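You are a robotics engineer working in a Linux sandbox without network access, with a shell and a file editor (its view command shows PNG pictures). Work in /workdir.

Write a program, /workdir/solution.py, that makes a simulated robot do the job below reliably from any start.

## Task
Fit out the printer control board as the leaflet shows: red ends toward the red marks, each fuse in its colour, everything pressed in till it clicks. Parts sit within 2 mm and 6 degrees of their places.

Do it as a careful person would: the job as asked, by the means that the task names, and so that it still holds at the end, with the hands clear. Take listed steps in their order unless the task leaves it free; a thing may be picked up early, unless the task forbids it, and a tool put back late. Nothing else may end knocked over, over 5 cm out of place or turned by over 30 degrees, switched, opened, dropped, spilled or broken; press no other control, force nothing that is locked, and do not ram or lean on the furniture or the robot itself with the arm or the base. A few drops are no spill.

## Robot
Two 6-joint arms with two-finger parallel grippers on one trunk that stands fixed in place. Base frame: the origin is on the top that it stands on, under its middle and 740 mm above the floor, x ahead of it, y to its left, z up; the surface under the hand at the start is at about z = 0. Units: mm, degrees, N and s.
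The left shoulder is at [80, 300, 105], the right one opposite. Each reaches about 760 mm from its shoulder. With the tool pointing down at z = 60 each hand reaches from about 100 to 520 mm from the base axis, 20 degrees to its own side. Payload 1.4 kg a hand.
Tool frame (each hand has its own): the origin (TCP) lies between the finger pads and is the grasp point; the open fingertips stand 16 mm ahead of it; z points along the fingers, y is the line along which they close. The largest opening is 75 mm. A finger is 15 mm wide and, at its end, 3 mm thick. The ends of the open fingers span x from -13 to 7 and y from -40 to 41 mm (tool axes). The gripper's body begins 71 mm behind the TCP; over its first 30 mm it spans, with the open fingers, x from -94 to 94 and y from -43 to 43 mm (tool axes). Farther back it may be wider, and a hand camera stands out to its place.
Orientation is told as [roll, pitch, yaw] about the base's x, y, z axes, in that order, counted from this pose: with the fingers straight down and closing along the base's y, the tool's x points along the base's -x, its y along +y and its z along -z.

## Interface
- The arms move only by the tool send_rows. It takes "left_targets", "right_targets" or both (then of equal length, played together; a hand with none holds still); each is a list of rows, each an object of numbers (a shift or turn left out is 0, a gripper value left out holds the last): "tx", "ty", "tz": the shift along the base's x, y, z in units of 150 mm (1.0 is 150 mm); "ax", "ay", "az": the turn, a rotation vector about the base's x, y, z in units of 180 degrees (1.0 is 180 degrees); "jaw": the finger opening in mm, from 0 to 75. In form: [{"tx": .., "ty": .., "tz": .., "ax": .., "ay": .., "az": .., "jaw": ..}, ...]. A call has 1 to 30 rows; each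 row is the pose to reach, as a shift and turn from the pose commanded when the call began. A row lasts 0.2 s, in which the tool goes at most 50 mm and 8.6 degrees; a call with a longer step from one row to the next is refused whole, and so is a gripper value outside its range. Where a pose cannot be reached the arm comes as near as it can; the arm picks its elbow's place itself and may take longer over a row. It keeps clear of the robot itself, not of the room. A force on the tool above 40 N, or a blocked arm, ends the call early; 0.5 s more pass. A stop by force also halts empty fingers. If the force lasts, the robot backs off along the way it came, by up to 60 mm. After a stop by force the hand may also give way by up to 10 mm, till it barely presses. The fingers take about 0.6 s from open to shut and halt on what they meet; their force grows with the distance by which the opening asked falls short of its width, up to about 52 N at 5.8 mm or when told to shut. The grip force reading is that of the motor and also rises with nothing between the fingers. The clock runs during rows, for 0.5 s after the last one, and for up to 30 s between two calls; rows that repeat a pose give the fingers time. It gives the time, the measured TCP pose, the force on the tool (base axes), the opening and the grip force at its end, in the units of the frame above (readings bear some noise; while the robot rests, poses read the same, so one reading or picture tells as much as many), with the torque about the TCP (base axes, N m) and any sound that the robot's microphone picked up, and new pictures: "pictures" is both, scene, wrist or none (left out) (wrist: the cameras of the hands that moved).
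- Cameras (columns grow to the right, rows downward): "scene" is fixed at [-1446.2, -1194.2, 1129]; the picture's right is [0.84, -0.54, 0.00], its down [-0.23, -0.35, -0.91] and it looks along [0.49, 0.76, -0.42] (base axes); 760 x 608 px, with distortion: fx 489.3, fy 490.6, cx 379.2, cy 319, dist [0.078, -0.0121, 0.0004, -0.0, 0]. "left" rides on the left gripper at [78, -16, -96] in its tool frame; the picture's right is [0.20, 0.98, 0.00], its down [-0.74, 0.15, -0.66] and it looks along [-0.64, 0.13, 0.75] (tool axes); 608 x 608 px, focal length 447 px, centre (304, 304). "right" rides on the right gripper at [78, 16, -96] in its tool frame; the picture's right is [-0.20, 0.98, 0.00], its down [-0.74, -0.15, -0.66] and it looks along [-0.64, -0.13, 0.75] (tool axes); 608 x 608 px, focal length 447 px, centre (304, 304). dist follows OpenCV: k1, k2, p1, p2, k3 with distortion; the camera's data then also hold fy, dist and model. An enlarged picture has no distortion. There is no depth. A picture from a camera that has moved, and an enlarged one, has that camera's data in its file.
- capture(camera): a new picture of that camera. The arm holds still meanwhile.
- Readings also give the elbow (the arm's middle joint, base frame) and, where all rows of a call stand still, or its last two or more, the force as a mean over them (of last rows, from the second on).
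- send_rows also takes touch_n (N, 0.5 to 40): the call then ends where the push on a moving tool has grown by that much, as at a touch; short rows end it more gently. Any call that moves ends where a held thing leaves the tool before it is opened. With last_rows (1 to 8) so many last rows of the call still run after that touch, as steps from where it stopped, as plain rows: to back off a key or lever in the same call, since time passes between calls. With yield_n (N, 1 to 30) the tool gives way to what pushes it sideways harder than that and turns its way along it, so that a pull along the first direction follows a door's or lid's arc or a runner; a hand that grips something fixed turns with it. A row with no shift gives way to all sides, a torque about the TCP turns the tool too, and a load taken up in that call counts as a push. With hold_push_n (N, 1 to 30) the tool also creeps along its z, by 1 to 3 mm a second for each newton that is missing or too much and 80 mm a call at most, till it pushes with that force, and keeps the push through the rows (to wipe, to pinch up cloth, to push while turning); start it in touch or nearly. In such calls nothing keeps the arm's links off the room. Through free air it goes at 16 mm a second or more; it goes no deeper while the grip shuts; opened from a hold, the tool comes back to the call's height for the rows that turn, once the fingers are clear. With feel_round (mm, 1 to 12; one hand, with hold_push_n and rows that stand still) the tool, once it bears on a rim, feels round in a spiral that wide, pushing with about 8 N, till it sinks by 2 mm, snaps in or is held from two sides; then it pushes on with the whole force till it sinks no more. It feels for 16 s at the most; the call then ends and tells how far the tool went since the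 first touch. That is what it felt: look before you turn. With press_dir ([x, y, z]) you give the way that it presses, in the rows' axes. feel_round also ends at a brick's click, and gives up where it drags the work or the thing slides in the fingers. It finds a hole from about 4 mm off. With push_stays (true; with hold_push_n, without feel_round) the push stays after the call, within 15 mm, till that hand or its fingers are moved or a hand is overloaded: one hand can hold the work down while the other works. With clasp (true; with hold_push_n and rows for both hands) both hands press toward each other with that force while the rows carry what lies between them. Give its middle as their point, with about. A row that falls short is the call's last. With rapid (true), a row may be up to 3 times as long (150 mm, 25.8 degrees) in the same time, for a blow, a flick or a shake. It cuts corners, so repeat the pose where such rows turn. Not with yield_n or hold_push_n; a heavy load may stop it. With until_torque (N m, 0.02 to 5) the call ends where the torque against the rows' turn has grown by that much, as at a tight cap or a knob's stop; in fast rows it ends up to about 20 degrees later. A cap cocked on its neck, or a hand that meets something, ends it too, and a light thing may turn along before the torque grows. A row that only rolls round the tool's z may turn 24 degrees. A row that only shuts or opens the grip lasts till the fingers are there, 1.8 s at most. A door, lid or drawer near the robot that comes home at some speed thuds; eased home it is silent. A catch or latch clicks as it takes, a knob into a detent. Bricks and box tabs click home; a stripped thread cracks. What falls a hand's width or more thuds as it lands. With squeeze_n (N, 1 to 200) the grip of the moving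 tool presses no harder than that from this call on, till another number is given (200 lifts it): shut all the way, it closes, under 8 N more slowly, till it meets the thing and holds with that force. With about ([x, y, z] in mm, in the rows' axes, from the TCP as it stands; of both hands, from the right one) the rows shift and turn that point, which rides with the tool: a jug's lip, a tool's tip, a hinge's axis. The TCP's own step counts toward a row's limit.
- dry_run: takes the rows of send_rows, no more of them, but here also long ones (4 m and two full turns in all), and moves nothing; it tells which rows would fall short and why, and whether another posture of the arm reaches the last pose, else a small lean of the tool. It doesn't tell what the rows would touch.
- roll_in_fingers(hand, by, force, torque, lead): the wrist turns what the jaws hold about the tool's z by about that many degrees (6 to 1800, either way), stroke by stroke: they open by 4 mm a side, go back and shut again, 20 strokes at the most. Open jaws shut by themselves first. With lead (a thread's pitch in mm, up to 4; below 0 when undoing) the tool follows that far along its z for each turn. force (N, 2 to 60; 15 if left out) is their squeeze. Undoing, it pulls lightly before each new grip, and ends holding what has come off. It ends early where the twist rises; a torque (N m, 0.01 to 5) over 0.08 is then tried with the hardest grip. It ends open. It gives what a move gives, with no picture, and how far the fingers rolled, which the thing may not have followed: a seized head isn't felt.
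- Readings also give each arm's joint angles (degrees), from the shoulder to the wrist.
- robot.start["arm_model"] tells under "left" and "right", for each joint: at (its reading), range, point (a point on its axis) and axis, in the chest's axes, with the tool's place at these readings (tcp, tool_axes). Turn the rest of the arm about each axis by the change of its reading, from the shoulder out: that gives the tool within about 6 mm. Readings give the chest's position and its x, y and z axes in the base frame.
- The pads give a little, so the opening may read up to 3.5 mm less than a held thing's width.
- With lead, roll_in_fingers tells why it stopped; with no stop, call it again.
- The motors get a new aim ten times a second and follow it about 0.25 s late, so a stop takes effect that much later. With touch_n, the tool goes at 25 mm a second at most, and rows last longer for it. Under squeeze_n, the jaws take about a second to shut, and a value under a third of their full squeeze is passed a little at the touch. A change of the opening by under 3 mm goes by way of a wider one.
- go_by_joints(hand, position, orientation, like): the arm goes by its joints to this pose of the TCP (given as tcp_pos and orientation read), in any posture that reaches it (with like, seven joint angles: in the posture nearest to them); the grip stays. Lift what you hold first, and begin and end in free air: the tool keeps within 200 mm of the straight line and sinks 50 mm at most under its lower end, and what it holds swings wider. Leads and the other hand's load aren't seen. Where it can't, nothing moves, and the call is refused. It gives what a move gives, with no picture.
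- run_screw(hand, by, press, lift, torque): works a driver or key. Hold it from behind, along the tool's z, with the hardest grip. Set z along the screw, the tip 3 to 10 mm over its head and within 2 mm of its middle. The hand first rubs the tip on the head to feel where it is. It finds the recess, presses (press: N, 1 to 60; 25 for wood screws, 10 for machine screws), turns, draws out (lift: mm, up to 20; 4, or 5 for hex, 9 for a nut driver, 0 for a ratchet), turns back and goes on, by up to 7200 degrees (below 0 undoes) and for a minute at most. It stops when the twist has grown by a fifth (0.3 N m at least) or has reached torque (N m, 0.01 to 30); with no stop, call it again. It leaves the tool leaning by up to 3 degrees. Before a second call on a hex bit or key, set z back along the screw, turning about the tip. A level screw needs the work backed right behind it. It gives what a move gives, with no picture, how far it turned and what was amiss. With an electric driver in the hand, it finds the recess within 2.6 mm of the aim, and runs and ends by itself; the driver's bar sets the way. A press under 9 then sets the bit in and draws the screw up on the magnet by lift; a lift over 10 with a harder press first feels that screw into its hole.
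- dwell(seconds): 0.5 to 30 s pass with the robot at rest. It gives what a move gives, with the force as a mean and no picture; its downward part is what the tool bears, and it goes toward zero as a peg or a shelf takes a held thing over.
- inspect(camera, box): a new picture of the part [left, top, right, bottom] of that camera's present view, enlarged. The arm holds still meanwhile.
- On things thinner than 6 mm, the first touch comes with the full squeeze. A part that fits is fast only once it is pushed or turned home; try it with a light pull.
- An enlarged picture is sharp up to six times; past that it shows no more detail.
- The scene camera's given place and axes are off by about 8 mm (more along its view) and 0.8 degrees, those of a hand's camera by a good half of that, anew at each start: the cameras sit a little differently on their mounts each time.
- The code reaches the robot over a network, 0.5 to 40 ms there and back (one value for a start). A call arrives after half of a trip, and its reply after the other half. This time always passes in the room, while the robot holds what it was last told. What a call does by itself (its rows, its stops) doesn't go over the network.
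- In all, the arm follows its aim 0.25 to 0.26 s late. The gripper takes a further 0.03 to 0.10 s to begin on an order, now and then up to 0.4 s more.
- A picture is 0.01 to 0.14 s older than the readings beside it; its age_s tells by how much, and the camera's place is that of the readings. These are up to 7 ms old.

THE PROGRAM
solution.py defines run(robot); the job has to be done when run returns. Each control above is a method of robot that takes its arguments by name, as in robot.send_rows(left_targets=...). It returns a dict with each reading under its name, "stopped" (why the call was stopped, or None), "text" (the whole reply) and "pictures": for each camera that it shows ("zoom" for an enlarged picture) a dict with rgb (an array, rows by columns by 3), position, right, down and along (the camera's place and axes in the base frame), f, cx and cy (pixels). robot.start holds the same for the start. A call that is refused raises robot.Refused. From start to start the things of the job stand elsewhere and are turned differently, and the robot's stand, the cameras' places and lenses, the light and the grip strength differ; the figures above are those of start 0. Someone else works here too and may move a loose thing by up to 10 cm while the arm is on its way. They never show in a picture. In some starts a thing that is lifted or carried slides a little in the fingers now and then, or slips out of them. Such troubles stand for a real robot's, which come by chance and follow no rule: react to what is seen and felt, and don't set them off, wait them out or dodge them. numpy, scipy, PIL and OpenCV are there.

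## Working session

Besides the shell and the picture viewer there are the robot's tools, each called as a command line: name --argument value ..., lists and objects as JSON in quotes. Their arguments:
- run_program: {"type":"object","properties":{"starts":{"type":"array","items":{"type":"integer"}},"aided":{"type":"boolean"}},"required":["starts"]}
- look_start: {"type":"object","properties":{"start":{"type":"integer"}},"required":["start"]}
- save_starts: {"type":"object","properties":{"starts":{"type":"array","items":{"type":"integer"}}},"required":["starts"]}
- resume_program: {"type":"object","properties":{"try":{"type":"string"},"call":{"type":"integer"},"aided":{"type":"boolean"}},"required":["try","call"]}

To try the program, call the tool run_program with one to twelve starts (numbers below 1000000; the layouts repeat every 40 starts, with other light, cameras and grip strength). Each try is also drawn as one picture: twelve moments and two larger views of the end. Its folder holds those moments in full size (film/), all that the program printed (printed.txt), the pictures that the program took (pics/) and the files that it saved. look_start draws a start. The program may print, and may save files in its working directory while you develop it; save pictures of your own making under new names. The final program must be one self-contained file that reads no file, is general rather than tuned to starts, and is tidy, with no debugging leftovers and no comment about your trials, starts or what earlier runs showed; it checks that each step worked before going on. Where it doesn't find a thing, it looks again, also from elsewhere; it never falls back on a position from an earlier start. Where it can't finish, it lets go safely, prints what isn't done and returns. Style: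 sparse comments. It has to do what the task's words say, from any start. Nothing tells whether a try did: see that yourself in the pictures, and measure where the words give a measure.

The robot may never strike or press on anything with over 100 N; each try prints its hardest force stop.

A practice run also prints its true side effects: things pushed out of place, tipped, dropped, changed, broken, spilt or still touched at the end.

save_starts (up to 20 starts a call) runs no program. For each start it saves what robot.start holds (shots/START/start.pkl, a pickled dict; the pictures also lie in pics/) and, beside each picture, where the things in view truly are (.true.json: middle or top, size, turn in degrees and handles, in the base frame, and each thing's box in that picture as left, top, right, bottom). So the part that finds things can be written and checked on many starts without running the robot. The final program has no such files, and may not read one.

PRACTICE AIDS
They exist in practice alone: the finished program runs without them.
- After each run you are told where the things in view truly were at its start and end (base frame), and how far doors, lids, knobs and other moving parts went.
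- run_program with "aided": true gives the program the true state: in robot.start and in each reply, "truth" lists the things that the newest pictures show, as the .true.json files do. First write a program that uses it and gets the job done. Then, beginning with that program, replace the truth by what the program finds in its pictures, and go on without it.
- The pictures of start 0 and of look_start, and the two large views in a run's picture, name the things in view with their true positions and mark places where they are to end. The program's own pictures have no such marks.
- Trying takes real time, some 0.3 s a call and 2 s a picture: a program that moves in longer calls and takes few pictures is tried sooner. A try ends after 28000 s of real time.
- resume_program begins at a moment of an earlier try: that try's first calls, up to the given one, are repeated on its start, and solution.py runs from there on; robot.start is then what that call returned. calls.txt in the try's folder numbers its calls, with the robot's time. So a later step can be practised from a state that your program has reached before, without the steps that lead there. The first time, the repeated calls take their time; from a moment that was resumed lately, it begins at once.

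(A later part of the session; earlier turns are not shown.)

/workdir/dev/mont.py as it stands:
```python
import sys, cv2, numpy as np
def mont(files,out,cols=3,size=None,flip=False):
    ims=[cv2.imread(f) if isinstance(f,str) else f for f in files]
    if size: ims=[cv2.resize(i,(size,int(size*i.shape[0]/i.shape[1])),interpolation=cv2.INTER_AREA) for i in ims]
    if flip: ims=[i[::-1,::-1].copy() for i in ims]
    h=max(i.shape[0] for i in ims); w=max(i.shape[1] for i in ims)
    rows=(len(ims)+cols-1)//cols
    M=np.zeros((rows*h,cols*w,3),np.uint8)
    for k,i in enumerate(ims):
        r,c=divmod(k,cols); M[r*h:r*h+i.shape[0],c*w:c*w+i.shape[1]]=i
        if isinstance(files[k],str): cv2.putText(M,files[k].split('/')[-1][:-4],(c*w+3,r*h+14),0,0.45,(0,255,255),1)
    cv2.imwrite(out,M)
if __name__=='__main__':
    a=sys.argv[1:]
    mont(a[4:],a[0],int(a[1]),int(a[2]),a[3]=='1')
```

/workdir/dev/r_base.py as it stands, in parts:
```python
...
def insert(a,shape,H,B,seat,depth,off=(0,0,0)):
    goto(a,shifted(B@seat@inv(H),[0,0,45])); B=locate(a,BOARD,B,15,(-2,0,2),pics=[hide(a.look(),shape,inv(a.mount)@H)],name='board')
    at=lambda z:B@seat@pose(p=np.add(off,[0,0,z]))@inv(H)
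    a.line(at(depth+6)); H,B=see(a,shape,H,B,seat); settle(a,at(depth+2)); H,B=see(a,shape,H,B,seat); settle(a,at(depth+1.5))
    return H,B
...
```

run_program --starts '[440,441,442,443,444,445,446,447,448,449,450,451]'

```text
start 440: the program ran to its end; ended at 716 s after 523 calls; force stops 0; side effects: none; picture: runs/052_start440/film.png
truly, at the start (base frame, mm): control board middle [347.0, 66.0, 25.0], turned -2.0 degrees; stepper driver middle [407.0, 178.0, 11.0], turned -31.0 degrees; stepper driver middle [461.0, 245.0, 17.0], turned 98.0 degrees; stepper driver middle [401.0, 357.0, 17.0], turned 124.0 degrees; terminal block middle [272.0, -81.0, 12.0], turned 158.0 degrees; wireless module middle [343.0, -128.0, 13.0], turned -96.0 degrees; fan bridge middle [418.0, -288.0, 25.0], turned -127.0 degrees; driver tray middle [368.0, 338.0, 7.0], turned -91.0 degrees; fuse tray middle [346.0, -257.0, 7.0], turned -85.0 degrees; control board leaflet middle [616.0, 105.0, 133.0], turned -95.0 degrees; label feeder middle [319.0, -660.0, 38.0], turned -90.0 degrees; shipping label middle [286.0, -660.0, 75.0], turned -90.0 degrees; cable clip packet middle [148.0, -625.0, 13.0], turned -86.0 degrees
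truly, at the end (base frame, mm): control board middle [348.0, 66.0, 25.0], turned -2.0 degrees; stepper driver middle [348.0, 88.0, 53.0], turned -2.0 degrees; stepper driver middle [381.0, 87.0, 53.0], turned -1.0 degrees; stepper driver middle [414.0, 86.0, 53.0], turned -2.0 degrees; terminal block middle [339.0, 36.0, 52.0], turned 179.0 degrees; terminal block middle [378.0, 35.0, 52.0], turned -1.0 degrees; wireless module middle [421.0, 38.0, 48.0], turned -2.0 degrees; fan bridge middle [348.0, 88.0, 62.0], turned 178.0 degrees; driver tray middle [368.0, 338.0, 7.0], turned -91.0 degrees; fuse tray middle [346.0, -257.0, 7.0], turned -85.0 degrees; shipping label middle [286.0, -660.0, 75.0], turned -90.0 degrees; cable clip packet middle [148.0, -625.0, 13.0], turned -86.0 degrees; label feeder middle [319.0, -660.0, 38.0], turned -90.0 degrees; printed pulley middle [48.0, -630.0, 13.0], turned -90.0 degrees; printed house middle [148.0, -720.0, 20.0], turned -96.0 degrees; printed cube middle [48.0, -720.0, 18.0], turned -82.0 degrees
truly, parts that move: white carton left wall turns from 90 (shut) to 0 (open) degrees: 2 at the start, 2 to 2 on the way, 2 at the end; white carton left top flap turns from 90 (shut) to 0 (open) degrees: 0 at the start, 0 to 0 on the way, 0 at the end; white carton left bottom flap turns from 90 (shut) to 0 (open) degrees: 0 at the start, 0 to 0 on the way, 0 at the end; white carton front top flap turns from 90 (shut) to 0 (open) degrees: 0 at the start, 0 to 0 on the way, 0 at the end
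All parts are fitted.

start 441: the program ran to its end; ended at 794 s after 597 calls; force stops 0; side effects: none; picture: runs/052_start441/film.png
truly, at the start (base frame, mm): control board middle [380.0, 180.0, 25.0], turned -16.0 degrees; stepper driver middle [208.0, 345.0, 11.0], turned -66.0 degrees; stepper driver middle [487.0, 425.0, 11.0], turned -137.0 degrees; red fuse middle [340.0, -238.0, 8.0], turned 83.0 degrees; terminal block middle [346.0, -329.0, 12.0], turned 175.0 degrees; terminal block middle [333.0, 30.0, 12.0], turned -127.0 degrees; fan bridge middle [418.0, -247.0, 25.0], turned -91.0 degrees; fuse tray middle [350.0, -140.0, 7.0], turned -90.0 degrees; driver tray middle [348.0, 455.0, 7.0], turned -90.0 degrees; control board leaflet middle [618.0, 160.0, 133.0], turned -90.0 degrees; label feeder middle [319.0, -560.0, 38.0], turned -90.0 degrees; shipping label middle [286.0, -560.0, 75.0], turned -90.0 degrees; cable clip packet middle [148.0, -525.0, 13.0], turned -86.0 degrees; printed house middle [148.0, -620.0, 20.0], turned -96.0 degrees; printed pulley middle [48.0, -530.0, 13.0], turned -90.0 degrees
truly, at the end (base frame, mm): control board middle [380.0, 180.0, 25.0], turned -16.0 degrees; stepper driver middle [355.0, 211.0, 53.0], turned -16.0 degrees; stepper driver middle [450.0, 183.0, 53.0], turned -16.0 degrees; blue fuse middle [329.0, 167.0, 51.0], turned -16.0 degrees; terminal block middle [402.0, 143.0, 52.0], turned 164.0 degrees; terminal block middle [364.0, 154.0, 52.0], turned 163.0 degrees; wireless module middle [444.0, 135.0, 48.0], turned -16.0 degrees; fan bridge middle [387.0, 202.0, 62.0], turned 164.0 degrees; shipping label middle [286.0, -560.0, 75.0], turned -90.0 degrees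; cable clip packet middle [148.0, -525.0, 13.0], turned -86.0 degrees; label feeder middle [319.0, -560.0, 38.0], turned -90.0 degrees; driver tray middle [348.0, 455.0, 7.0], turned -90.0 degrees; printed pulley middle [48.0, -530.0, 13.0], turned -90.0 degrees; printed house middle [148.0, -620.0, 20.0], turned -96.0 degrees; printed cube middle [48.0, -620.0, 18.0], turned -82.0 degrees; fuse tray middle [348.0, -142.0, 7.0], turned -87.0 degrees
truly, parts that move: white carton left top flap turns from 90 (shut) to 0 (open) degrees: 0 at the start, 0 to 0 on the way, 0 at the end; white carton left wall turns from 90 (shut) to 0 (open) degrees: 2 at the start, 2 to 2 on the way, 2 at the end; white carton front top flap turns from 90 (shut) to 0 (open) degrees: 0 at the start, 0 to 0 on the way, 0 at the end
Setback: the wireless module is no longer as it was
All parts are fitted.

start 442: the program ran to its end; ended at 801 s after 612 calls; force stops 0; side effects: none; picture: runs/052_start442/film.png
truly, at the start (base frame, mm): control board middle [344.0, 47.0, 25.0], turned 5.0 degrees; stepper driver middle [508.0, 344.0, 11.0], turned 94.0 degrees; stepper driver middle [505.0, 261.0, 11.0], turned -174.0 degrees; fan bridge middle [265.0, -442.0, 25.0], turned 65.0 degrees; fuse tray middle [295.0, -268.0, 7.0], turned -88.0 degrees; driver tray middle [253.0, 344.0, 7.0], turned -99.0 degrees; control board leaflet middle [572.0, -15.0, 133.0], turned -91.0 degrees; label feeder middle [269.0, -710.0, 38.0], turned -90.0 degrees; shipping label middle [236.0, -710.0, 75.0], turned -90.0 degrees
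truly, at the end (base frame, mm): control board middle [343.0, 47.0, 25.0], turned 5.0 degrees; stepper driver middle [407.0, 75.0, 53.0], turned 5.0 degrees; stepper driver middle [374.0, 72.0, 53.0], turned 5.0 degrees; stepper driver middle [341.0, 69.0, 53.0], turned 5.0 degrees; terminal block middle [377.0, 20.0, 52.0], turned 5.0 degrees; wireless module middle [419.0, 28.0, 48.0], turned 5.0 degrees; fan bridge middle [341.0, 69.0, 62.0], turned -175.0 degrees; driver tray middle [253.0, 344.0, 7.0], turned -99.0 degrees; fuse tray middle [295.0, -268.0, 7.0], turned -88.0 degrees; shipping label middle [236.0, -710.0, 75.0], turned -90.0 degrees; label feeder middle [269.0, -710.0, 38.0], turned -90.0 degrees; cable clip packet middle [98.0, -675.0, 13.0], turned -86.0 degrees; cloth tray middle [338.0, 725.0, 13.0], turned -90.0 degrees; printed pulley middle [-2.0, -680.0, 13.0], turned -90.0 degrees; green wiping cloth middle [56.0, 732.0, 23.0], its own corners [[17.0, 837.0, 2.0], [21.0, 749.0, 1.0], [121.0, 653.0, 1.0], [28.0, 778.0, 24.0]], 18% lying open; printed house middle [98.0, -770.0, 20.0], turned -96.0 degrees
truly, parts that move: white carton left top flap turns from 90 (shut) to 0 (open) degrees: 0 at the start, 0 to 0 on the way, 0 at the end; white carton left wall turns from 90 (shut) to 0 (open) degrees: 2 at the start, 2 to 2 on the way, 2 at the end
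Setback: the red fuse is no longer as it was
All parts are fitted.

start 443: the program ran to its end; ended at 723 s after 539 calls; force stops 0; side effects: none; picture: runs/052_start443/film.png
truly, at the start (base frame, mm): control board middle [244.0, -56.0, 25.0], turned -35.0 degrees; stepper driver middle [424.0, 357.0, 17.0], turned 97.0 degrees; stepper driver middle [345.0, 354.0, 17.0], turned -91.0 degrees; stepper driver middle [312.0, 216.0, 17.0], turned 1.0 degrees; stepper driver middle [289.0, 273.0, 17.0], turned 25.0 degrees; stepper driver middle [430.0, -17.0, 11.0], turned -45.0 degrees; red fuse middle [394.0, -247.0, 8.0], turned -2.0 degrees; blue fuse middle [486.0, -24.0, 2.0], turned -137.0 degrees; terminal block middle [399.0, -112.0, 12.0], turned 109.0 degrees; terminal block middle [402.0, -168.0, 12.0], turned -139.0 degrees; wireless module middle [165.0, -302.0, 7.0], turned 9.0 degrees; fan bridge middle [389.0, -478.0, 25.0], turned -114.0 degrees; driver tray middle [364.0, 225.0, 7.0], turned -91.0 degrees; fuse tray middle [365.0, -376.0, 7.0], turned -95.0 degrees; control board leaflet middle [616.0, -22.0, 133.0], turned -91.0 degrees; cloth tray middle [388.0, 675.0, 13.0], turned -90.0 degrees
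truly, at the end (base frame, mm): control board middle [248.0, -61.0, 25.0], turned -34.0 degrees; stepper driver middle [288.0, -61.0, 53.0], turned -34.0 degrees; stepper driver middle [261.0, -43.0, 53.0], turned -34.0 degrees; stepper driver middle [233.0, -24.0, 53.0], turned -34.0 degrees; stepper driver middle [315.0, -80.0, 53.0], turned -35.0 degrees; stepper driver middle [206.0, -6.0, 53.0], turned -34.0 degrees; red fuse middle [169.0, -40.0, 51.0], turned -35.0 degrees; blue fuse middle [195.0, -58.0, 51.0], turned -34.0 degrees; terminal block middle [257.0, -103.0, 52.0], turned -34.0 degrees; terminal block middle [225.0, -81.0, 52.0], turned -34.0 degrees; wireless module middle [295.0, -124.0, 49.0], turned -34.0 degrees; fan bridge middle [261.0, -43.0, 62.0], turned -34.0 degrees; fuse tray middle [365.0, -376.0, 7.0], turned -95.0 degrees; driver tray middle [364.0, 226.0, 7.0], turned -91.0 degrees; green wiping cloth middle [106.0, 682.0, 23.0], its own corners [[67.0, 787.0, 2.0], [71.0, 699.0, 1.0], [171.0, 603.0, 1.0], [78.0, 728.0, 24.0]], 18% lying open; shipping label middle [286.0, -760.0, 75.0], turned -90.0 degrees
All parts are fitted.

start 444: the program ran to its end; ended at 806 s after 581 calls; force stops 0; side effects: none; picture: runs/052_start444/film.png
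truly, at the start (base frame, mm): control board middle [283.0, 160.0, 25.0], turned -14.0 degrees; stepper driver middle [442.0, 370.0, 17.0], turned 88.0 degrees; stepper driver middle [433.0, 268.0, 11.0], turned -110.0 degrees; stepper driver middle [459.0, 197.0, 11.0], turned -102.0 degrees; stepper driver middle [353.0, 544.0, 17.0], turned -138.0 degrees; stepper driver middle [614.0, 422.0, 11.0], turned -130.0 degrees; terminal block middle [301.0, -207.0, 18.0], turned 12.0 degrees; wireless module middle [186.0, -84.0, 11.0], turned -111.0 degrees; fan bridge middle [364.0, -172.0, 28.0], turned -91.0 degrees; fuse tray middle [314.0, -171.0, 7.0], turned -91.0 degrees; driver tray middle [348.0, 455.0, 7.0], turned -90.0 degrees; control board leaflet middle [624.0, 172.0, 133.0], turned -89.0 degrees; label feeder middle [319.0, -560.0, 38.0], turned -90.0 degrees; shipping label middle [286.0, -560.0, 75.0], turned -90.0 degrees; cable clip packet middle [148.0, -525.0, 13.0], turned -86.0 degrees; printed house middle [148.0, -620.0, 20.0], turned -96.0 degrees
truly, at the end (base frame, mm): control board middle [283.0, 160.0, 25.0], turned -14.0 degrees; stepper driver middle [352.0, 165.0, 53.0], turned -15.0 degrees; blue fuse middle [231.0, 146.0, 51.0], turned 165.0 degrees; terminal block middle [267.0, 133.0, 52.0], turned -15.0 degrees; terminal block middle [305.0, 123.0, 52.0], turned 165.0 degrees; wireless module middle [348.0, 117.0, 48.0], turned -14.0 degrees; fan bridge middle [288.0, 182.0, 62.0], turned 166.0 degrees; shipping label middle [286.0, -560.0, 75.0], turned -90.0 degrees; cable clip packet middle [148.0, -525.0, 13.0], turned -86.0 degrees; driver tray middle [348.0, 455.0, 7.0], turned -90.0 degrees; label feeder middle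 [319.0, -560.0, 38.0], turned -90.0 degrees; printed pulley middle [48.0, -530.0, 13.0], turned -90.0 degrees; printed house middle [148.0, -620.0, 20.0], turned -96.0 degrees; fuse tray middle [314.0, -171.0, 7.0], turned -91.0 degrees; printed cube middle [48.0, -620.0, 18.0], turned -82.0 degrees; white carton left top flap middle [224.0, -765.0, 9.0], turned to 0.0 degrees (shut 90.0, open 0.0)
truly, parts that move: white carton left top flap turns from 90 (shut) to 0 (open) degrees: 0 at the start, 0 to 0 on the way, 0 at the end; white carton left wall turns from 90 (shut) to 0 (open) degrees: 2 at the start, 2 to 2 on the way, 2 at the end
Setback: the hand met something on its way down
All parts are fitted.

start 445: the program ran to its end; ended at 659 s after 494 calls; force stops 0; side effects: none; picture: runs/052_start445/film.png
truly, at the start (base frame, mm): control board middle [259.0, 42.0, 25.0], turned -31.0 degrees; stepper driver middle [354.0, 338.0, 17.0], turned -117.0 degrees; wireless module middle [435.0, -164.0, 13.0], turned 148.0 degrees; fan bridge middle [378.0, -361.0, 25.0], turned 80.0 degrees; driver tray middle [348.0, 355.0, 7.0], turned -90.0 degrees; fuse tray middle [348.0, -235.0, 7.0], turned -90.0 degrees; control board leaflet middle [630.0, 162.0, 133.0], turned -90.0 degrees; label feeder middle [319.0, -660.0, 38.0], turned -90.0 degrees; shipping label middle [286.0, -660.0, 75.0], turned -90.0 degrees; cable clip packet middle [148.0, -625.0, 13.0], turned -86.0 degrees
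truly, at the end (base frame, mm): control board middle [259.0, 41.0, 25.0], turned -30.0 degrees; stepper driver middle [213.0, 93.0, 53.0], turned -30.0 degrees; stepper driver middle [270.0, 60.0, 53.0], turned -30.0 degrees; stepper driver middle [242.0, 77.0, 53.0], turned -30.0 degrees; stepper driver middle [299.0, 44.0, 53.0], turned -30.0 degrees; stepper driver middle [328.0, 27.0, 53.0], turned -30.0 degrees; blue fuse middle [206.0, 41.0, 51.0], turned -30.0 degrees; terminal block middle [271.0, 0.0, 52.0], turned -30.0 degrees; terminal block middle [237.0, 19.0, 52.0], turned -30.0 degrees; wireless module middle [310.0, -18.0, 48.0], turned -30.0 degrees; fan bridge middle [270.0, 60.0, 62.0], turned 150.0 degrees; driver tray middle [348.0, 355.0, 7.0], turned -90.0 degrees; shipping label middle [286.0, -660.0, 75.0], turned -90.0 degrees; cable clip packet middle [148.0, -625.0, 13.0], turned -86.0 degrees; fuse tray middle [348.0, -235.0, 7.0], turned -90.0 degrees; label feeder middle [319.0, -660.0, 38.0], turned -90.0 degrees
Setback: the blue fuse is no longer as it was
All parts are fitted.

start 446: the program ran to its end; ended at 1013 s after 664 calls; force stops 0; side effects: none; picture: runs/052_start446/film.png
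truly, at the start (base frame, mm): control board middle [239.0, 141.0, 25.0], turned -174.0 degrees; stepper driver middle [554.0, 564.0, 11.0], turned 36.0 degrees; blue fuse middle [359.0, -266.0, 8.0], turned -150.0 degrees; terminal block middle [261.0, -11.0, 18.0], turned 0.0 degrees; terminal block middle [111.0, -123.0, 12.0], turned -121.0 degrees; wireless module middle [378.0, -346.0, 7.0], turned -140.0 degrees; fan bridge middle [447.0, 144.0, 22.0], turned 87.0 degrees; driver tray middle [348.0, 455.0, 7.0], turned -90.0 degrees; fuse tray middle [348.0, -135.0, 7.0], turned -90.0 degrees; control board leaflet middle [629.0, 179.0, 133.0], turned -92.0 degrees; label feeder middle [319.0, -560.0, 38.0], turned -90.0 degrees; shipping label middle [286.0, -560.0, 75.0], turned -90.0 degrees; cable clip packet middle [148.0, -525.0, 13.0], turned -86.0 degrees; printed house middle [148.0, -620.0, 20.0], turned -96.0 degrees; printed pulley middle [48.0, -530.0, 13.0], turned -90.0 degrees
truly, at the end (base frame, mm): control board middle [194.0, 78.0, 25.0], turned -173.0 degrees; stepper driver middle [131.0, 48.0, 53.0], turned -174.0 degrees; stepper driver middle [164.0, 52.0, 53.0], turned -173.0 degrees; red fuse middle [268.0, 115.0, 51.0], turned -173.0 degrees; blue fuse middle [236.0, 110.0, 51.0], turned -173.0 degrees; terminal block middle [198.0, 109.0, 52.0], turned 6.0 degrees; terminal block middle [159.0, 104.0, 52.0], turned -173.0 degrees; wireless module middle [117.0, 95.0, 48.0], turned -174.0 degrees; fan bridge middle [196.0, 56.0, 62.0], turned -173.0 degrees; shipping label middle [286.0, -560.0, 75.0], turned -90.0 degrees; cable clip packet middle [148.0, -525.0, 13.0], turned -86.0 degrees; driver tray middle [348.0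, 455.0, 7.0], turned -90.0 degrees; label feeder middle [319.0, -560.0, 38.0], turned -90.0 degrees; printed pulley middle [48.0, -530.0, 13.0], turned -90.0 degrees; printed house middle [148.0, -620.0, 20.0], turned -96.0 degrees; printed cube middle [48.0, -620.0, 18.0], turned -82.0 degrees
truly, parts that move: white carton left top flap turns from 90 (shut) to 0 (open) degrees: 0 at the start, 0 to 0 on the way, 0 at the end; white carton left wall turns from 90 (shut) to 0 (open) degrees: 2 at the start, 2 to 2 on the way, 2 at the end; white carton front top flap turns from 90 (shut) to 0 (open) degrees: 0 at the start, 0 to 0 on the way, 0 at the end
All parts are fitted.

start 447: the program ran to its end; ended at 627 s after 480 calls; force stops 0; side effects: none; picture: runs/052_start447/film.png
truly, at the start (base frame, mm): control board middle [254.0, -161.0, 25.0], turned -156.0 degrees; stepper driver middle [430.0, 210.0, 17.0], turned 113.0 degrees; blue fuse middle [344.0, -305.0, 2.0], turned -93.0 degrees; terminal block middle [437.0, -164.0, 12.0], turned 19.0 degrees; terminal block middle [476.0, -255.0, 12.0], turned 57.0 degrees; wireless module middle [323.0, -562.0, 13.0], turned 47.0 degrees; fan bridge middle [235.0, -438.0, 25.0], turned -178.0 degrees; driver tray middle [348.0, 155.0, 7.0], turned -90.0 degrees; fuse tray middle [337.0, -460.0, 7.0], turned -89.0 degrees; control board leaflet middle [607.0, -216.0, 133.0], turned -88.0 degrees; cloth tray middle [388.0, 575.0, 13.0], turned -90.0 degrees; green wiping cloth middle [106.0, 582.0, 23.0], its own corners [[67.0, 687.0, 2.0], [71.0, 599.0, 1.0], [171.0, 503.0, 1.0], [78.0, 628.0, 24.0]], 18% lying open
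truly, at the end (base frame, mm): control board middle [254.0, -160.0, 25.0], turned -156.0 degrees; stepper driver middle [262.0, -181.0, 53.0], turned -156.0 degrees; stepper driver middle [323.0, -154.0, 53.0], turned -156.0 degrees; stepper driver middle [202.0, -207.0, 53.0], turned -156.0 degrees; stepper driver middle [232.0, -194.0, 53.0], turned -156.0 degrees; stepper driver middle [293.0, -167.0, 53.0], turned -156.0 degrees; red fuse middle [314.0, -105.0, 51.0], turned 24.0 degrees; blue fuse middle [285.0, -118.0, 51.0], turned 23.0 degrees; terminal block middle [249.0, -130.0, 52.0], turned 24.0 degrees; terminal block middle [213.0, -145.0, 52.0], turned 24.0 degrees; wireless module middle [175.0, -166.0, 48.0], turned -156.0 degrees; fan bridge middle [262.0, -181.0, 62.0], turned -156.0 degrees; fuse tray middle [337.0, -460.0, 7.0], turned -89.0 degrees; green wiping cloth middle [106.0, 582.0, 23.0], its own corners [[67.0, 687.0, 2.0], [71.0, 599.0, 1.0], [171.0, 503.0, 1.0], [78.0, 628.0, 24.0]], 18% lying open; cloth tray middle [388.0, 575.0, 13.0], turned -90.0 degrees; driver tray middle [348.0, 155.0, 7.0], turned -90.0 degrees
All parts are fitted.

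start 448: the program ran to its end; ended at 726 s after 553 calls; force stops 0; side effects: none; picture: runs/052_start448/film.png
truly, at the start (base frame, mm): control board middle [311.0, -57.0, 25.0], turned -89.0 degrees; stepper driver middle [248.0, 90.0, 11.0], turned 179.0 degrees; stepper driver middle [434.0, 351.0, 17.0], turned -164.0 degrees; terminal block middle [208.0, -88.0, 12.0], turned 113.0 degrees; wireless module middle [533.0, -339.0, 7.0], turned 62.0 degrees; fan bridge middle [344.0, -373.0, 28.0], turned -106.0 degrees; driver tray middle [341.0, 262.0, 7.0], turned -92.0 degrees; fuse tray middle [296.0, -359.0, 7.0], turned -106.0 degrees; control board leaflet middle [623.0, -76.0, 133.0], turned -91.0 degrees; cloth tray middle [388.0, 675.0, 13.0], turned -90.0 degrees
truly, at the end (base frame, mm): control board middle [310.0, -57.0, 25.0], turned -89.0 degrees; stepper driver middle [331.0, 9.0, 53.0], turned -89.0 degrees; stepper driver middle [332.0, -57.0, 53.0], turned -89.0 degrees; stepper driver middle [333.0, -123.0, 53.0], turned -90.0 degrees; stepper driver middle [333.0, -90.0, 53.0], turned -89.0 degrees; stepper driver middle [332.0, -24.0, 53.0], turned -89.0 degrees; red fuse middle [282.0, 20.0, 51.0], turned -90.0 degrees; terminal block middle [280.0, -50.0, 52.0], turned 91.0 degrees; terminal block middle [281.0, -89.0, 52.0], turned 91.0 degrees; wireless module middle [285.0, -132.0, 49.0], turned -89.0 degrees; fan bridge middle [332.0, -57.0, 62.0], turned 91.0 degrees; fuse tray middle [296.0, -359.0, 7.0], turned -106.0 degrees; driver tray middle [341.0, 262.0, 7.0], turned -92.0 degrees; green wiping cloth middle [106.0, 682.0, 23.0], its own corners [[67.0, 787.0, 2.0], [71.0, 699.0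, 1.0], [171.0, 603.0, 1.0], [78.0, 728.0, 24.0]], 18% lying open; cloth tray middle [388.0, 675.0, 13.0], turned -90.0 degrees; shipping label middle [286.0, -760.0, 75.0], turned -90.0 degrees
Setback: the stepper driver is no longer as it was
All parts are fitted.

start 449: the program ran to its end; ended at 691 s after 495 calls; force stops 0; side effects: none; picture: runs/052_start449/film.png
truly, at the start (base frame, mm): control board middle [303.0, -39.0, 25.0], turned 70.0 degrees; stepper driver middle [372.0, 170.0, 17.0], turned 29.0 degrees; stepper driver middle [459.0, 208.0, 18.0], turned 87.0 degrees; wireless module middle [89.0, -453.0, 7.0], turned 121.0 degrees; fan bridge middle [434.0, -430.0, 25.0], turned 121.0 degrees; driver tray middle [362.0, 270.0, 7.0], turned -90.0 degrees; fuse tray middle [366.0, -350.0, 7.0], turned -88.0 degrees; control board leaflet middle [621.0, -22.0, 133.0], turned -90.0 degrees; cloth tray middle [388.0, 675.0, 13.0], turned -90.0 degrees
truly, at the end (base frame, mm): control board middle [303.0, -39.0, 25.0], turned 70.0 degrees; stepper driver middle [260.0, -93.0, 53.0], turned 70.0 degrees; stepper driver middle [305.0, 31.0, 53.0], turned 70.0 degrees; stepper driver middle [294.0, 0.0, 53.0], turned 70.0 degrees; stepper driver middle [271.0, -62.0, 53.0], turned 70.0 degrees; red fuse middle [303.0, -121.0, 51.0], turned 70.0 degrees; blue fuse middle [314.0, -91.0, 51.0], turned 70.0 degrees; terminal block middle [342.0, -20.0, 52.0], turned -110.0 degrees; wireless module middle [353.0, 22.0, 48.0], turned 70.0 degrees; fan bridge middle [283.0, -31.0, 62.0], turned -110.0 degrees; fuse tray middle [366.0, -350.0, 7.0], turned -88.0 degrees; driver tray middle [362.0, 270.0, 7.0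], turned -90.0 degrees; green wiping cloth middle [106.0, 682.0, 23.0], its own corners [[67.0, 787.0, 2.0], [71.0, 699.0, 1.0], [171.0, 603.0, 1.0], [78.0, 728.0, 24.0]], 18% lying open; cable clip packet middle [148.0, -725.0, 13.0], turned -86.0 degrees; shipping label middle [286.0, -760.0, 75.0], turned -90.0 degrees; cloth tray middle [388.0, 675.0, 13.0], turned -90.0 degrees
All parts are fitted.

start 450: the program ran to its end; ended at 2599 s after 1679 calls; force stops 0; side effects: none; picture: runs/052_start450/film.png
truly, at the start (base frame, mm): control board middle [332.0, 147.0, 25.0], turned -100.0 degrees; red fuse middle [441.0, 231.0, 2.0], turned 35.0 degrees; terminal block middle [330.0, -83.0, 18.0], turned 72.0 degrees; fan bridge middle [432.0, -165.0, 28.0], turned -98.0 degrees; driver tray middle [338.0, 439.0, 7.0], turned -83.0 degrees; fuse tray middle [358.0, -138.0, 7.0], turned -93.0 degrees; control board leaflet middle [620.0, 161.0, 133.0], turned -90.0 degrees; label feeder middle [319.0, -560.0, 38.0], turned -90.0 degrees; shipping label middle [286.0, -560.0, 75.0], turned -90.0 degrees; cable clip packet middle [148.0, -525.0, 13.0], turned -86.0 degrees; printed house middle [148.0, -620.0, 20.0], turned -96.0 degrees; printed pulley middle [48.0, -530.0, 13.0], turned -90.0 degrees
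truly, at the end (base frame, mm): control board middle [332.0, 147.0, 25.0], turned -100.0 degrees; stepper driver middle [347.0, 587.0, 17.0], turned 17.0 degrees; terminal block middle [330.0, -83.0, 18.0], turned 72.0 degrees; fan bridge middle [432.0, -165.0, 28.0], turned -98.0 degrees; shipping label middle [286.0, -560.0, 75.0], turned -90.0 degrees; cable clip packet middle [148.0, -525.0, 13.0], turned -86.0 degrees; driver tray middle [330.0, 462.0, 7.0], turned -76.0 degrees; label feeder middle [319.0, -560.0, 38.0], turned -90.0 degrees; printed pulley middle [48.0, -530.0, 13.0], turned -90.0 degrees; printed house middle [148.0, -620.0, 20.0], turned -96.0 degrees; printed cube middle [48.0, -620.0, 18.0], turned -82.0 degrees; fuse tray middle [358.0, -138.0, 7.0], turned -93.0 degrees; white carton left top flap middle [224.0, -765.0, 9.0], turned to 0.0 degrees (shut 90.0, open 0.0); white carton left wall middle [133.0, -765.0, 9.0], turned to 2.0 degrees (shut 90.0, open 0.0); white carton front top flap middle [228.0, -782.0, 2.0], turned to 0.0 degrees (shut 90.0, open 0.0)
truly, parts that move: white carton left top flap turns from 90 (shut) to 0 (open) degrees: 0 at the start, 0 to 0 on the way, 0 at the end; white carton left wall turns from 90 (shut) to 0 (open) degrees: 2 at the start, 2 to 2 on the way, 2 at the end; white carton left bottom flap turns from 90 (shut) to 0 (open) degrees: 0 at the start, 0 to 0 on the way, 0 at the end; white carton front top flap turns from 90 (shut) to 0 (open) degrees: 0 at the start, 0 to 0 on the way, 0 at the end; white carton front bottom flap turns from 90 (shut) to 0 (open) degrees: 0 at the start, 0 to 0 on the way, 0 at the end
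Setback: the board is no longer where it was
Setback: the board is no longer where it was
Not fitted: stepper driver, blue fuse, red fuse, terminal block, terminal block, wireless module, fan bridge

start 451: the program ran to its end; ended at 638 s after 474 calls; force stops 0; side effects: none; picture: runs/052_start451/film.png
truly, at the start (base frame, mm): control board middle [214.0, 51.0, 25.0], turned -92.0 degrees; stepper driver middle [556.0, 411.0, 11.0], turned 61.0 degrees; stepper driver middle [429.0, 43.0, 11.0], turned 96.0 degrees; stepper driver middle [543.0, 350.0, 11.0], turned -133.0 degrees; stepper driver middle [345.0, 216.0, 17.0], turned 18.0 degrees; red fuse middle [360.0, 96.0, 2.0], turned -179.0 degrees; blue fuse middle [121.0, -176.0, 2.0], turned -50.0 degrees; terminal block middle [488.0, -70.0, 12.0], turned 51.0 degrees; terminal block middle [330.0, -133.0, 18.0], turned -105.0 degrees; wireless module middle [432.0, -40.0, 7.0], turned 50.0 degrees; fan bridge middle [447.0, -298.0, 25.0], turned -23.0 degrees; fuse tray middle [348.0, -235.0, 7.0], turned -90.0 degrees; driver tray middle [329.0, 340.0, 7.0], turned -86.0 degrees; control board leaflet middle [626.0, 98.0, 133.0], turned -88.0 degrees; label feeder middle [319.0, -660.0, 38.0], turned -90.0 degrees; shipping label middle [286.0, -660.0, 75.0], turned -90.0 degrees
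truly, at the end (base frame, mm): control board middle [214.0, 51.0, 25.0], turned -92.0 degrees; stepper driver middle [236.0, 50.0, 53.0], turned -92.0 degrees; stepper driver middle [235.0, 17.0, 53.0], turned -92.0 degrees; stepper driver middle [237.0, 83.0, 53.0], turned -92.0 degrees; stepper driver middle [234.0, -16.0, 53.0], turned -92.0 degrees; red fuse middle [190.0, 130.0, 51.0], turned -91.0 degrees; blue fuse middle [188.0, 98.0, 51.0], turned -92.0 degrees; terminal block middle [184.0, 21.0, 52.0], turned 89.0 degrees; terminal block middle [185.0, 60.0, 52.0], turned -91.0 degrees; wireless module middle [186.0, -22.0, 48.0], turned -92.0 degrees; fan bridge middle [236.0, 50.0, 62.0], turned 88.0 degrees; driver tray middle [329.0, 340.0, 7.0], turned -86.0 degrees; shipping label middle [286.0, -660.0, 75.0], turned -90.0 degrees; fuse tray middle [348.0, -235.0, 7.0], turned -90.0 degrees; cable clip packet middle [148.0, -625.0, 13.0], turned -86.0 degrees; label feeder middle [319.0, -660.0, 38.0], turned -90.0 degrees
truly, parts that move: white carton left wall turns from 90 (shut) to 0 (open) degrees: 2 at the start, 2 to 2 on the way, 2 at the end
Setback: the stepper driver is no longer as it was
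All parts are fitted.
```

```bash
cd /workdir/runs/052_start450; ls pics/*.png | awk -F/ '{print $NF}' | sort -n | sed 's/.png//' | tr '\n' ' ' | cut -c1-4200; echo; python - <<'E'
import json,glob,numpy as np,sys
sys.path.insert(0,'/workdir/dev')
from mont import mont
F=sorted(glob.glob('pics/*.png'),key=lambda f:int(f.split('/')[-1].split('_')[0]))[3:]
out=[]
for f in F:
    d=json.load(open(f[:-3]+'json')); p=np.array([347,587,17])-d['position']; z=p@d['along']
    u=d['cx']+d['f']*(p@d['right'])/z; v=d['cy']+d['f']*(p@d['down'])/z
    if z>0 and 0<u<608 and 0<v<608: out.append((f,int(z),int(u),int(v)))
print(len(out),[(f[5:-4],z) for f,z,u,v in out[:70]])
mont([o[0] for o in out[:20]],'/tmp/m.png',5,300,True)
E
```

```text
000_left 000_right 000_scene 005_left 007_left 009_left 011_left 014_left 016_left 018_left 020_left 024_left 026_left 030_right 032_right 034_right 037_right 039_right 041_right 044_right 046_right 050_right 052_right 057_left 061_left 065_left 068_left 071_left 073_left 078_right 082_right 086_right 089_right 091_right 095_right 097_right 100_right 102_right 105_right 107_right 110_zoom 111_zoom 114_zoom 116_zoom 118_zoom 119_zoom 121_zoom 122_zoom 125_zoom 127_zoom 129_zoom 131_zoom 134_zoom 136_zoom 139_zoom 141_zoom 143_zoom 145_zoom 146_zoom 148_zoom 149_zoom 152_zoom 154_zoom 157_zoom 160_zoom 163_zoom 166_zoom 170_zoom 172_zoom 173_left 178_right 179_zoom 182_zoom 183_left 187_right 188_zoom 192_zoom 199_zoom 202_zoom 205_zoom 209_zoom 211_zoom 212_left 214_left 215_zoom 225_zoom 227_zoom 229_zoom 232_zoom 236_zoom 238_zoom 239_left 242_left 243_zoom 252_zoom 254_zoom 256_zoom 259_zoom 263_zoom 266_zoom 267_left 269_left 270_zoom 278_zoom 280_zoom 282_zoom 288_zoom 293_zoom 295_zoom 296_left 298_left 299_zoom 308_zoom 311_zoom 313_zoom 323_left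 325_left 327_left 329_zoom 332_zoom 334_zoom 336_zoom 338_zoom 340_zoom 343_zoom 346_zoom 356_left 358_left 360_left 362_zoom 364_zoom 366_zoom 369_zoom 371_zoom 381_left 383_left 385_left 387_zoom 388_zoom 390_zoom 393_zoom 395_zoom 406_left 408_left 410_left 412_zoom 413_zoom 416_zoom 418_zoom 428_left 430_left 432_left 434_zoom 436_zoom 437_zoom 440_zoom 442_zoom 452_left 454_left 456_left 458_zoom 460_zoom 461_zoom 464_zoom 466_zoom 476_left 478_left 480_left 482_zoom 484_zoom 485_zoom 488_zoom 490_zoom 501_left 503_left 505_left 507_zoom 508_zoom 510_zoom 512_zoom 525_left 527_left 529_left 531_zoom 533_zoom 534_zoom 536_zoom 538_zoom 550_left 552_left 554_left 556_zoom 557_zoom 559_zoom 561_zoom 571_left 574_left 576_left 578_zoom 579_zoom 581_zoom 583_zoom 593_left 595_left 597_left 599_zoom 601_zoom 602_zoom 605_zoom 607_zoom 617_left 619_left 621_left 623_zoom 624_zoom 626_zoom 628_zoom 640_left 642_left 644_left 646_zoom 647_zoom 649_zoom 651_zoom 661_left 663_left 665_left 667_zoom 668_zoom 671_zoom 673_zoom 685_left 687_left 689_left 691_zoom 692_zoom 694_zoom 696_zoom 706_left 708_left 711_left 713_zoom 715_zoom 716_zoom 718_zoom 720_zoom 731_left 733_left 735_left 737_zoom 738_zoom 740_zoom 742_zoom 756_left 758_left 760_left 762_zoom 763_zoom 765_zoom 767_zoom 777_left 779_left 781_left 783_zoom 785_zoom 786_zoom 789_zoom 791_zoom 801_left 803_left 805_left 807_zoom 808_zoom 810_zoom 812_zoom 823_left 825_left 827_left 829_zoom 832_zoom 833_zoom 835_zoom 837_zoom 848_left 850_left 852_left 854_zoom 855_zoom 857_zoom 859_zoom 868_left 870_left 873_left 875_zoom 876_zoom 878_zoom 880_zoom 889_left 891_left 893_left 895_zoom 896_zoom 898_zoom 900_zoom 909_left 911_left 913_left 915_zoom 916_zoom 919_zoom 921_zoom 930_left 932_left 934_left 936_zoom 937_zoom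 939_zoom 941_zoom 951_left 953_left 955_left 957_zoom 959_zoom 960_zoom 962_zoom 964_zoom 976_left 978_left 980_left 982_zoom 983_zoom 985_zoom 987_zoom 998_left 1000_left 1002_left 1004_zoom 1005_zoom 1007_zoom 1009_zoom 1021_left 1023_left 1025_left 1027_zoom 1028_zoom 1030_zoom 1032_zoom 1042_left 1044_left 1046_left 1048_zoom 1049_zoom 1051_zoom 1053_zoom 1063_left 1065_left 1067_left 1069_zoom 1070_zoom 1073_zoom 1075_zoom 1086_left 1088_left 1090_left 1092_zoom 1093_zoom 1095_zoom 1097_zoom 1108_left 1110_left 1112_left 1114_zoom 1115_zoom 1117_zoom 1119_zoom 1129_left 1131_left 1134_left 1136_zoom 1137_zoom 1139_zoom 1141_zoom 1151_left 1153_left 1155_left 1157_zoom 1159_zoom 1160_zoom 1162_zoom 1164_zoom 1174_left 1176_left 1178_left 1180_zoom 1181_zoom 1183_zoom 1185_zoom 1198_left 1200_left 1202_left 1204_zoom 1205_zoom 1207_zoom 1209_zoom 1219_left 1221_left 1223_left 1225_zoom 1227_zoom 1228_zoom 1230_zoom 1232_zoom 1242_left 1244_left 1246_left 1248_zoom 1249_zoom 1251_zoom 1254_zoom 1264_left 1266_left 1268_left 1270_zoom 1271_zoom 1273_zoom 1275_zoom 1285_left 1287_left 1289_left 1291_zoom 1292_zoom 1294_zoom 1296_zoom 1308_left 1310_left 1312_left 1314_zoom 1316_zoom 1317_zoom 1320_zoom 1322_zoom 1334_left 1336_left 1338_left 1340_zoom 1341_zoom 1343_zoom 1345_zoom 1355_left 1357_left 1359_left

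335 [('014_left', 390), ('016_left', 382), ('018_left', 447), ('024_left', 416), ('026_left', 386), ('068_left', 516), ('086_right', 540), ('089_right', 561), ('097_right', 588), ('102_right', 612), ('111_zoom', 197), ('173_left', 448), ('183_left', 445), ('325_left', 336), ('327_left', 276), ('356_left', 460), ('358_left', 344), ('360_left', 298), ('383_left', 303), ('385_left', 277), ('388_zoom', 147), ('406_left', 460), ('408_left', 313), ('410_left', 300), ('412_zoom', 176), ('413_zoom', 176), ('416_zoom', 204), ('418_zoom', 163), ('428_left', 459), ('430_left', 313), ('432_left', 285), ('436_zoom', 162), ('437_zoom', 162), ('440_zoom', 206), ('442_zoom', 164), ('454_left', 319), ('456_left', 274), ('460_zoom', 151), ('461_zoom', 151), ('478_left', 296), ('480_left', 280), ('484_zoom', 160), ('485_zoom', 159), ('488_zoom', 198), ('503_left', 285), ('505_left', 291), ('507_zoom', 167), ('508_zoom', 167), ('510_zoom', 186), ('527_left', 311), ('529_left', 271), ('533_zoom', 157), ('534_zoom', 157), ('552_left', 295), ('554_left', 289), ('556_zoom', 166), ('557_zoom', 166), ('571_left', 461), ('574_left', 300), ('576_left', 302), ('578_zoom', 178), ('579_zoom', 178), ('581_zoom', 186), ('583_zoom', 148), ('595_left', 303), ('597_left', 285), ('601_zoom', 164), ('602_zoom', 164), ('605_zoom', 196), ('617_left', 464)]
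```

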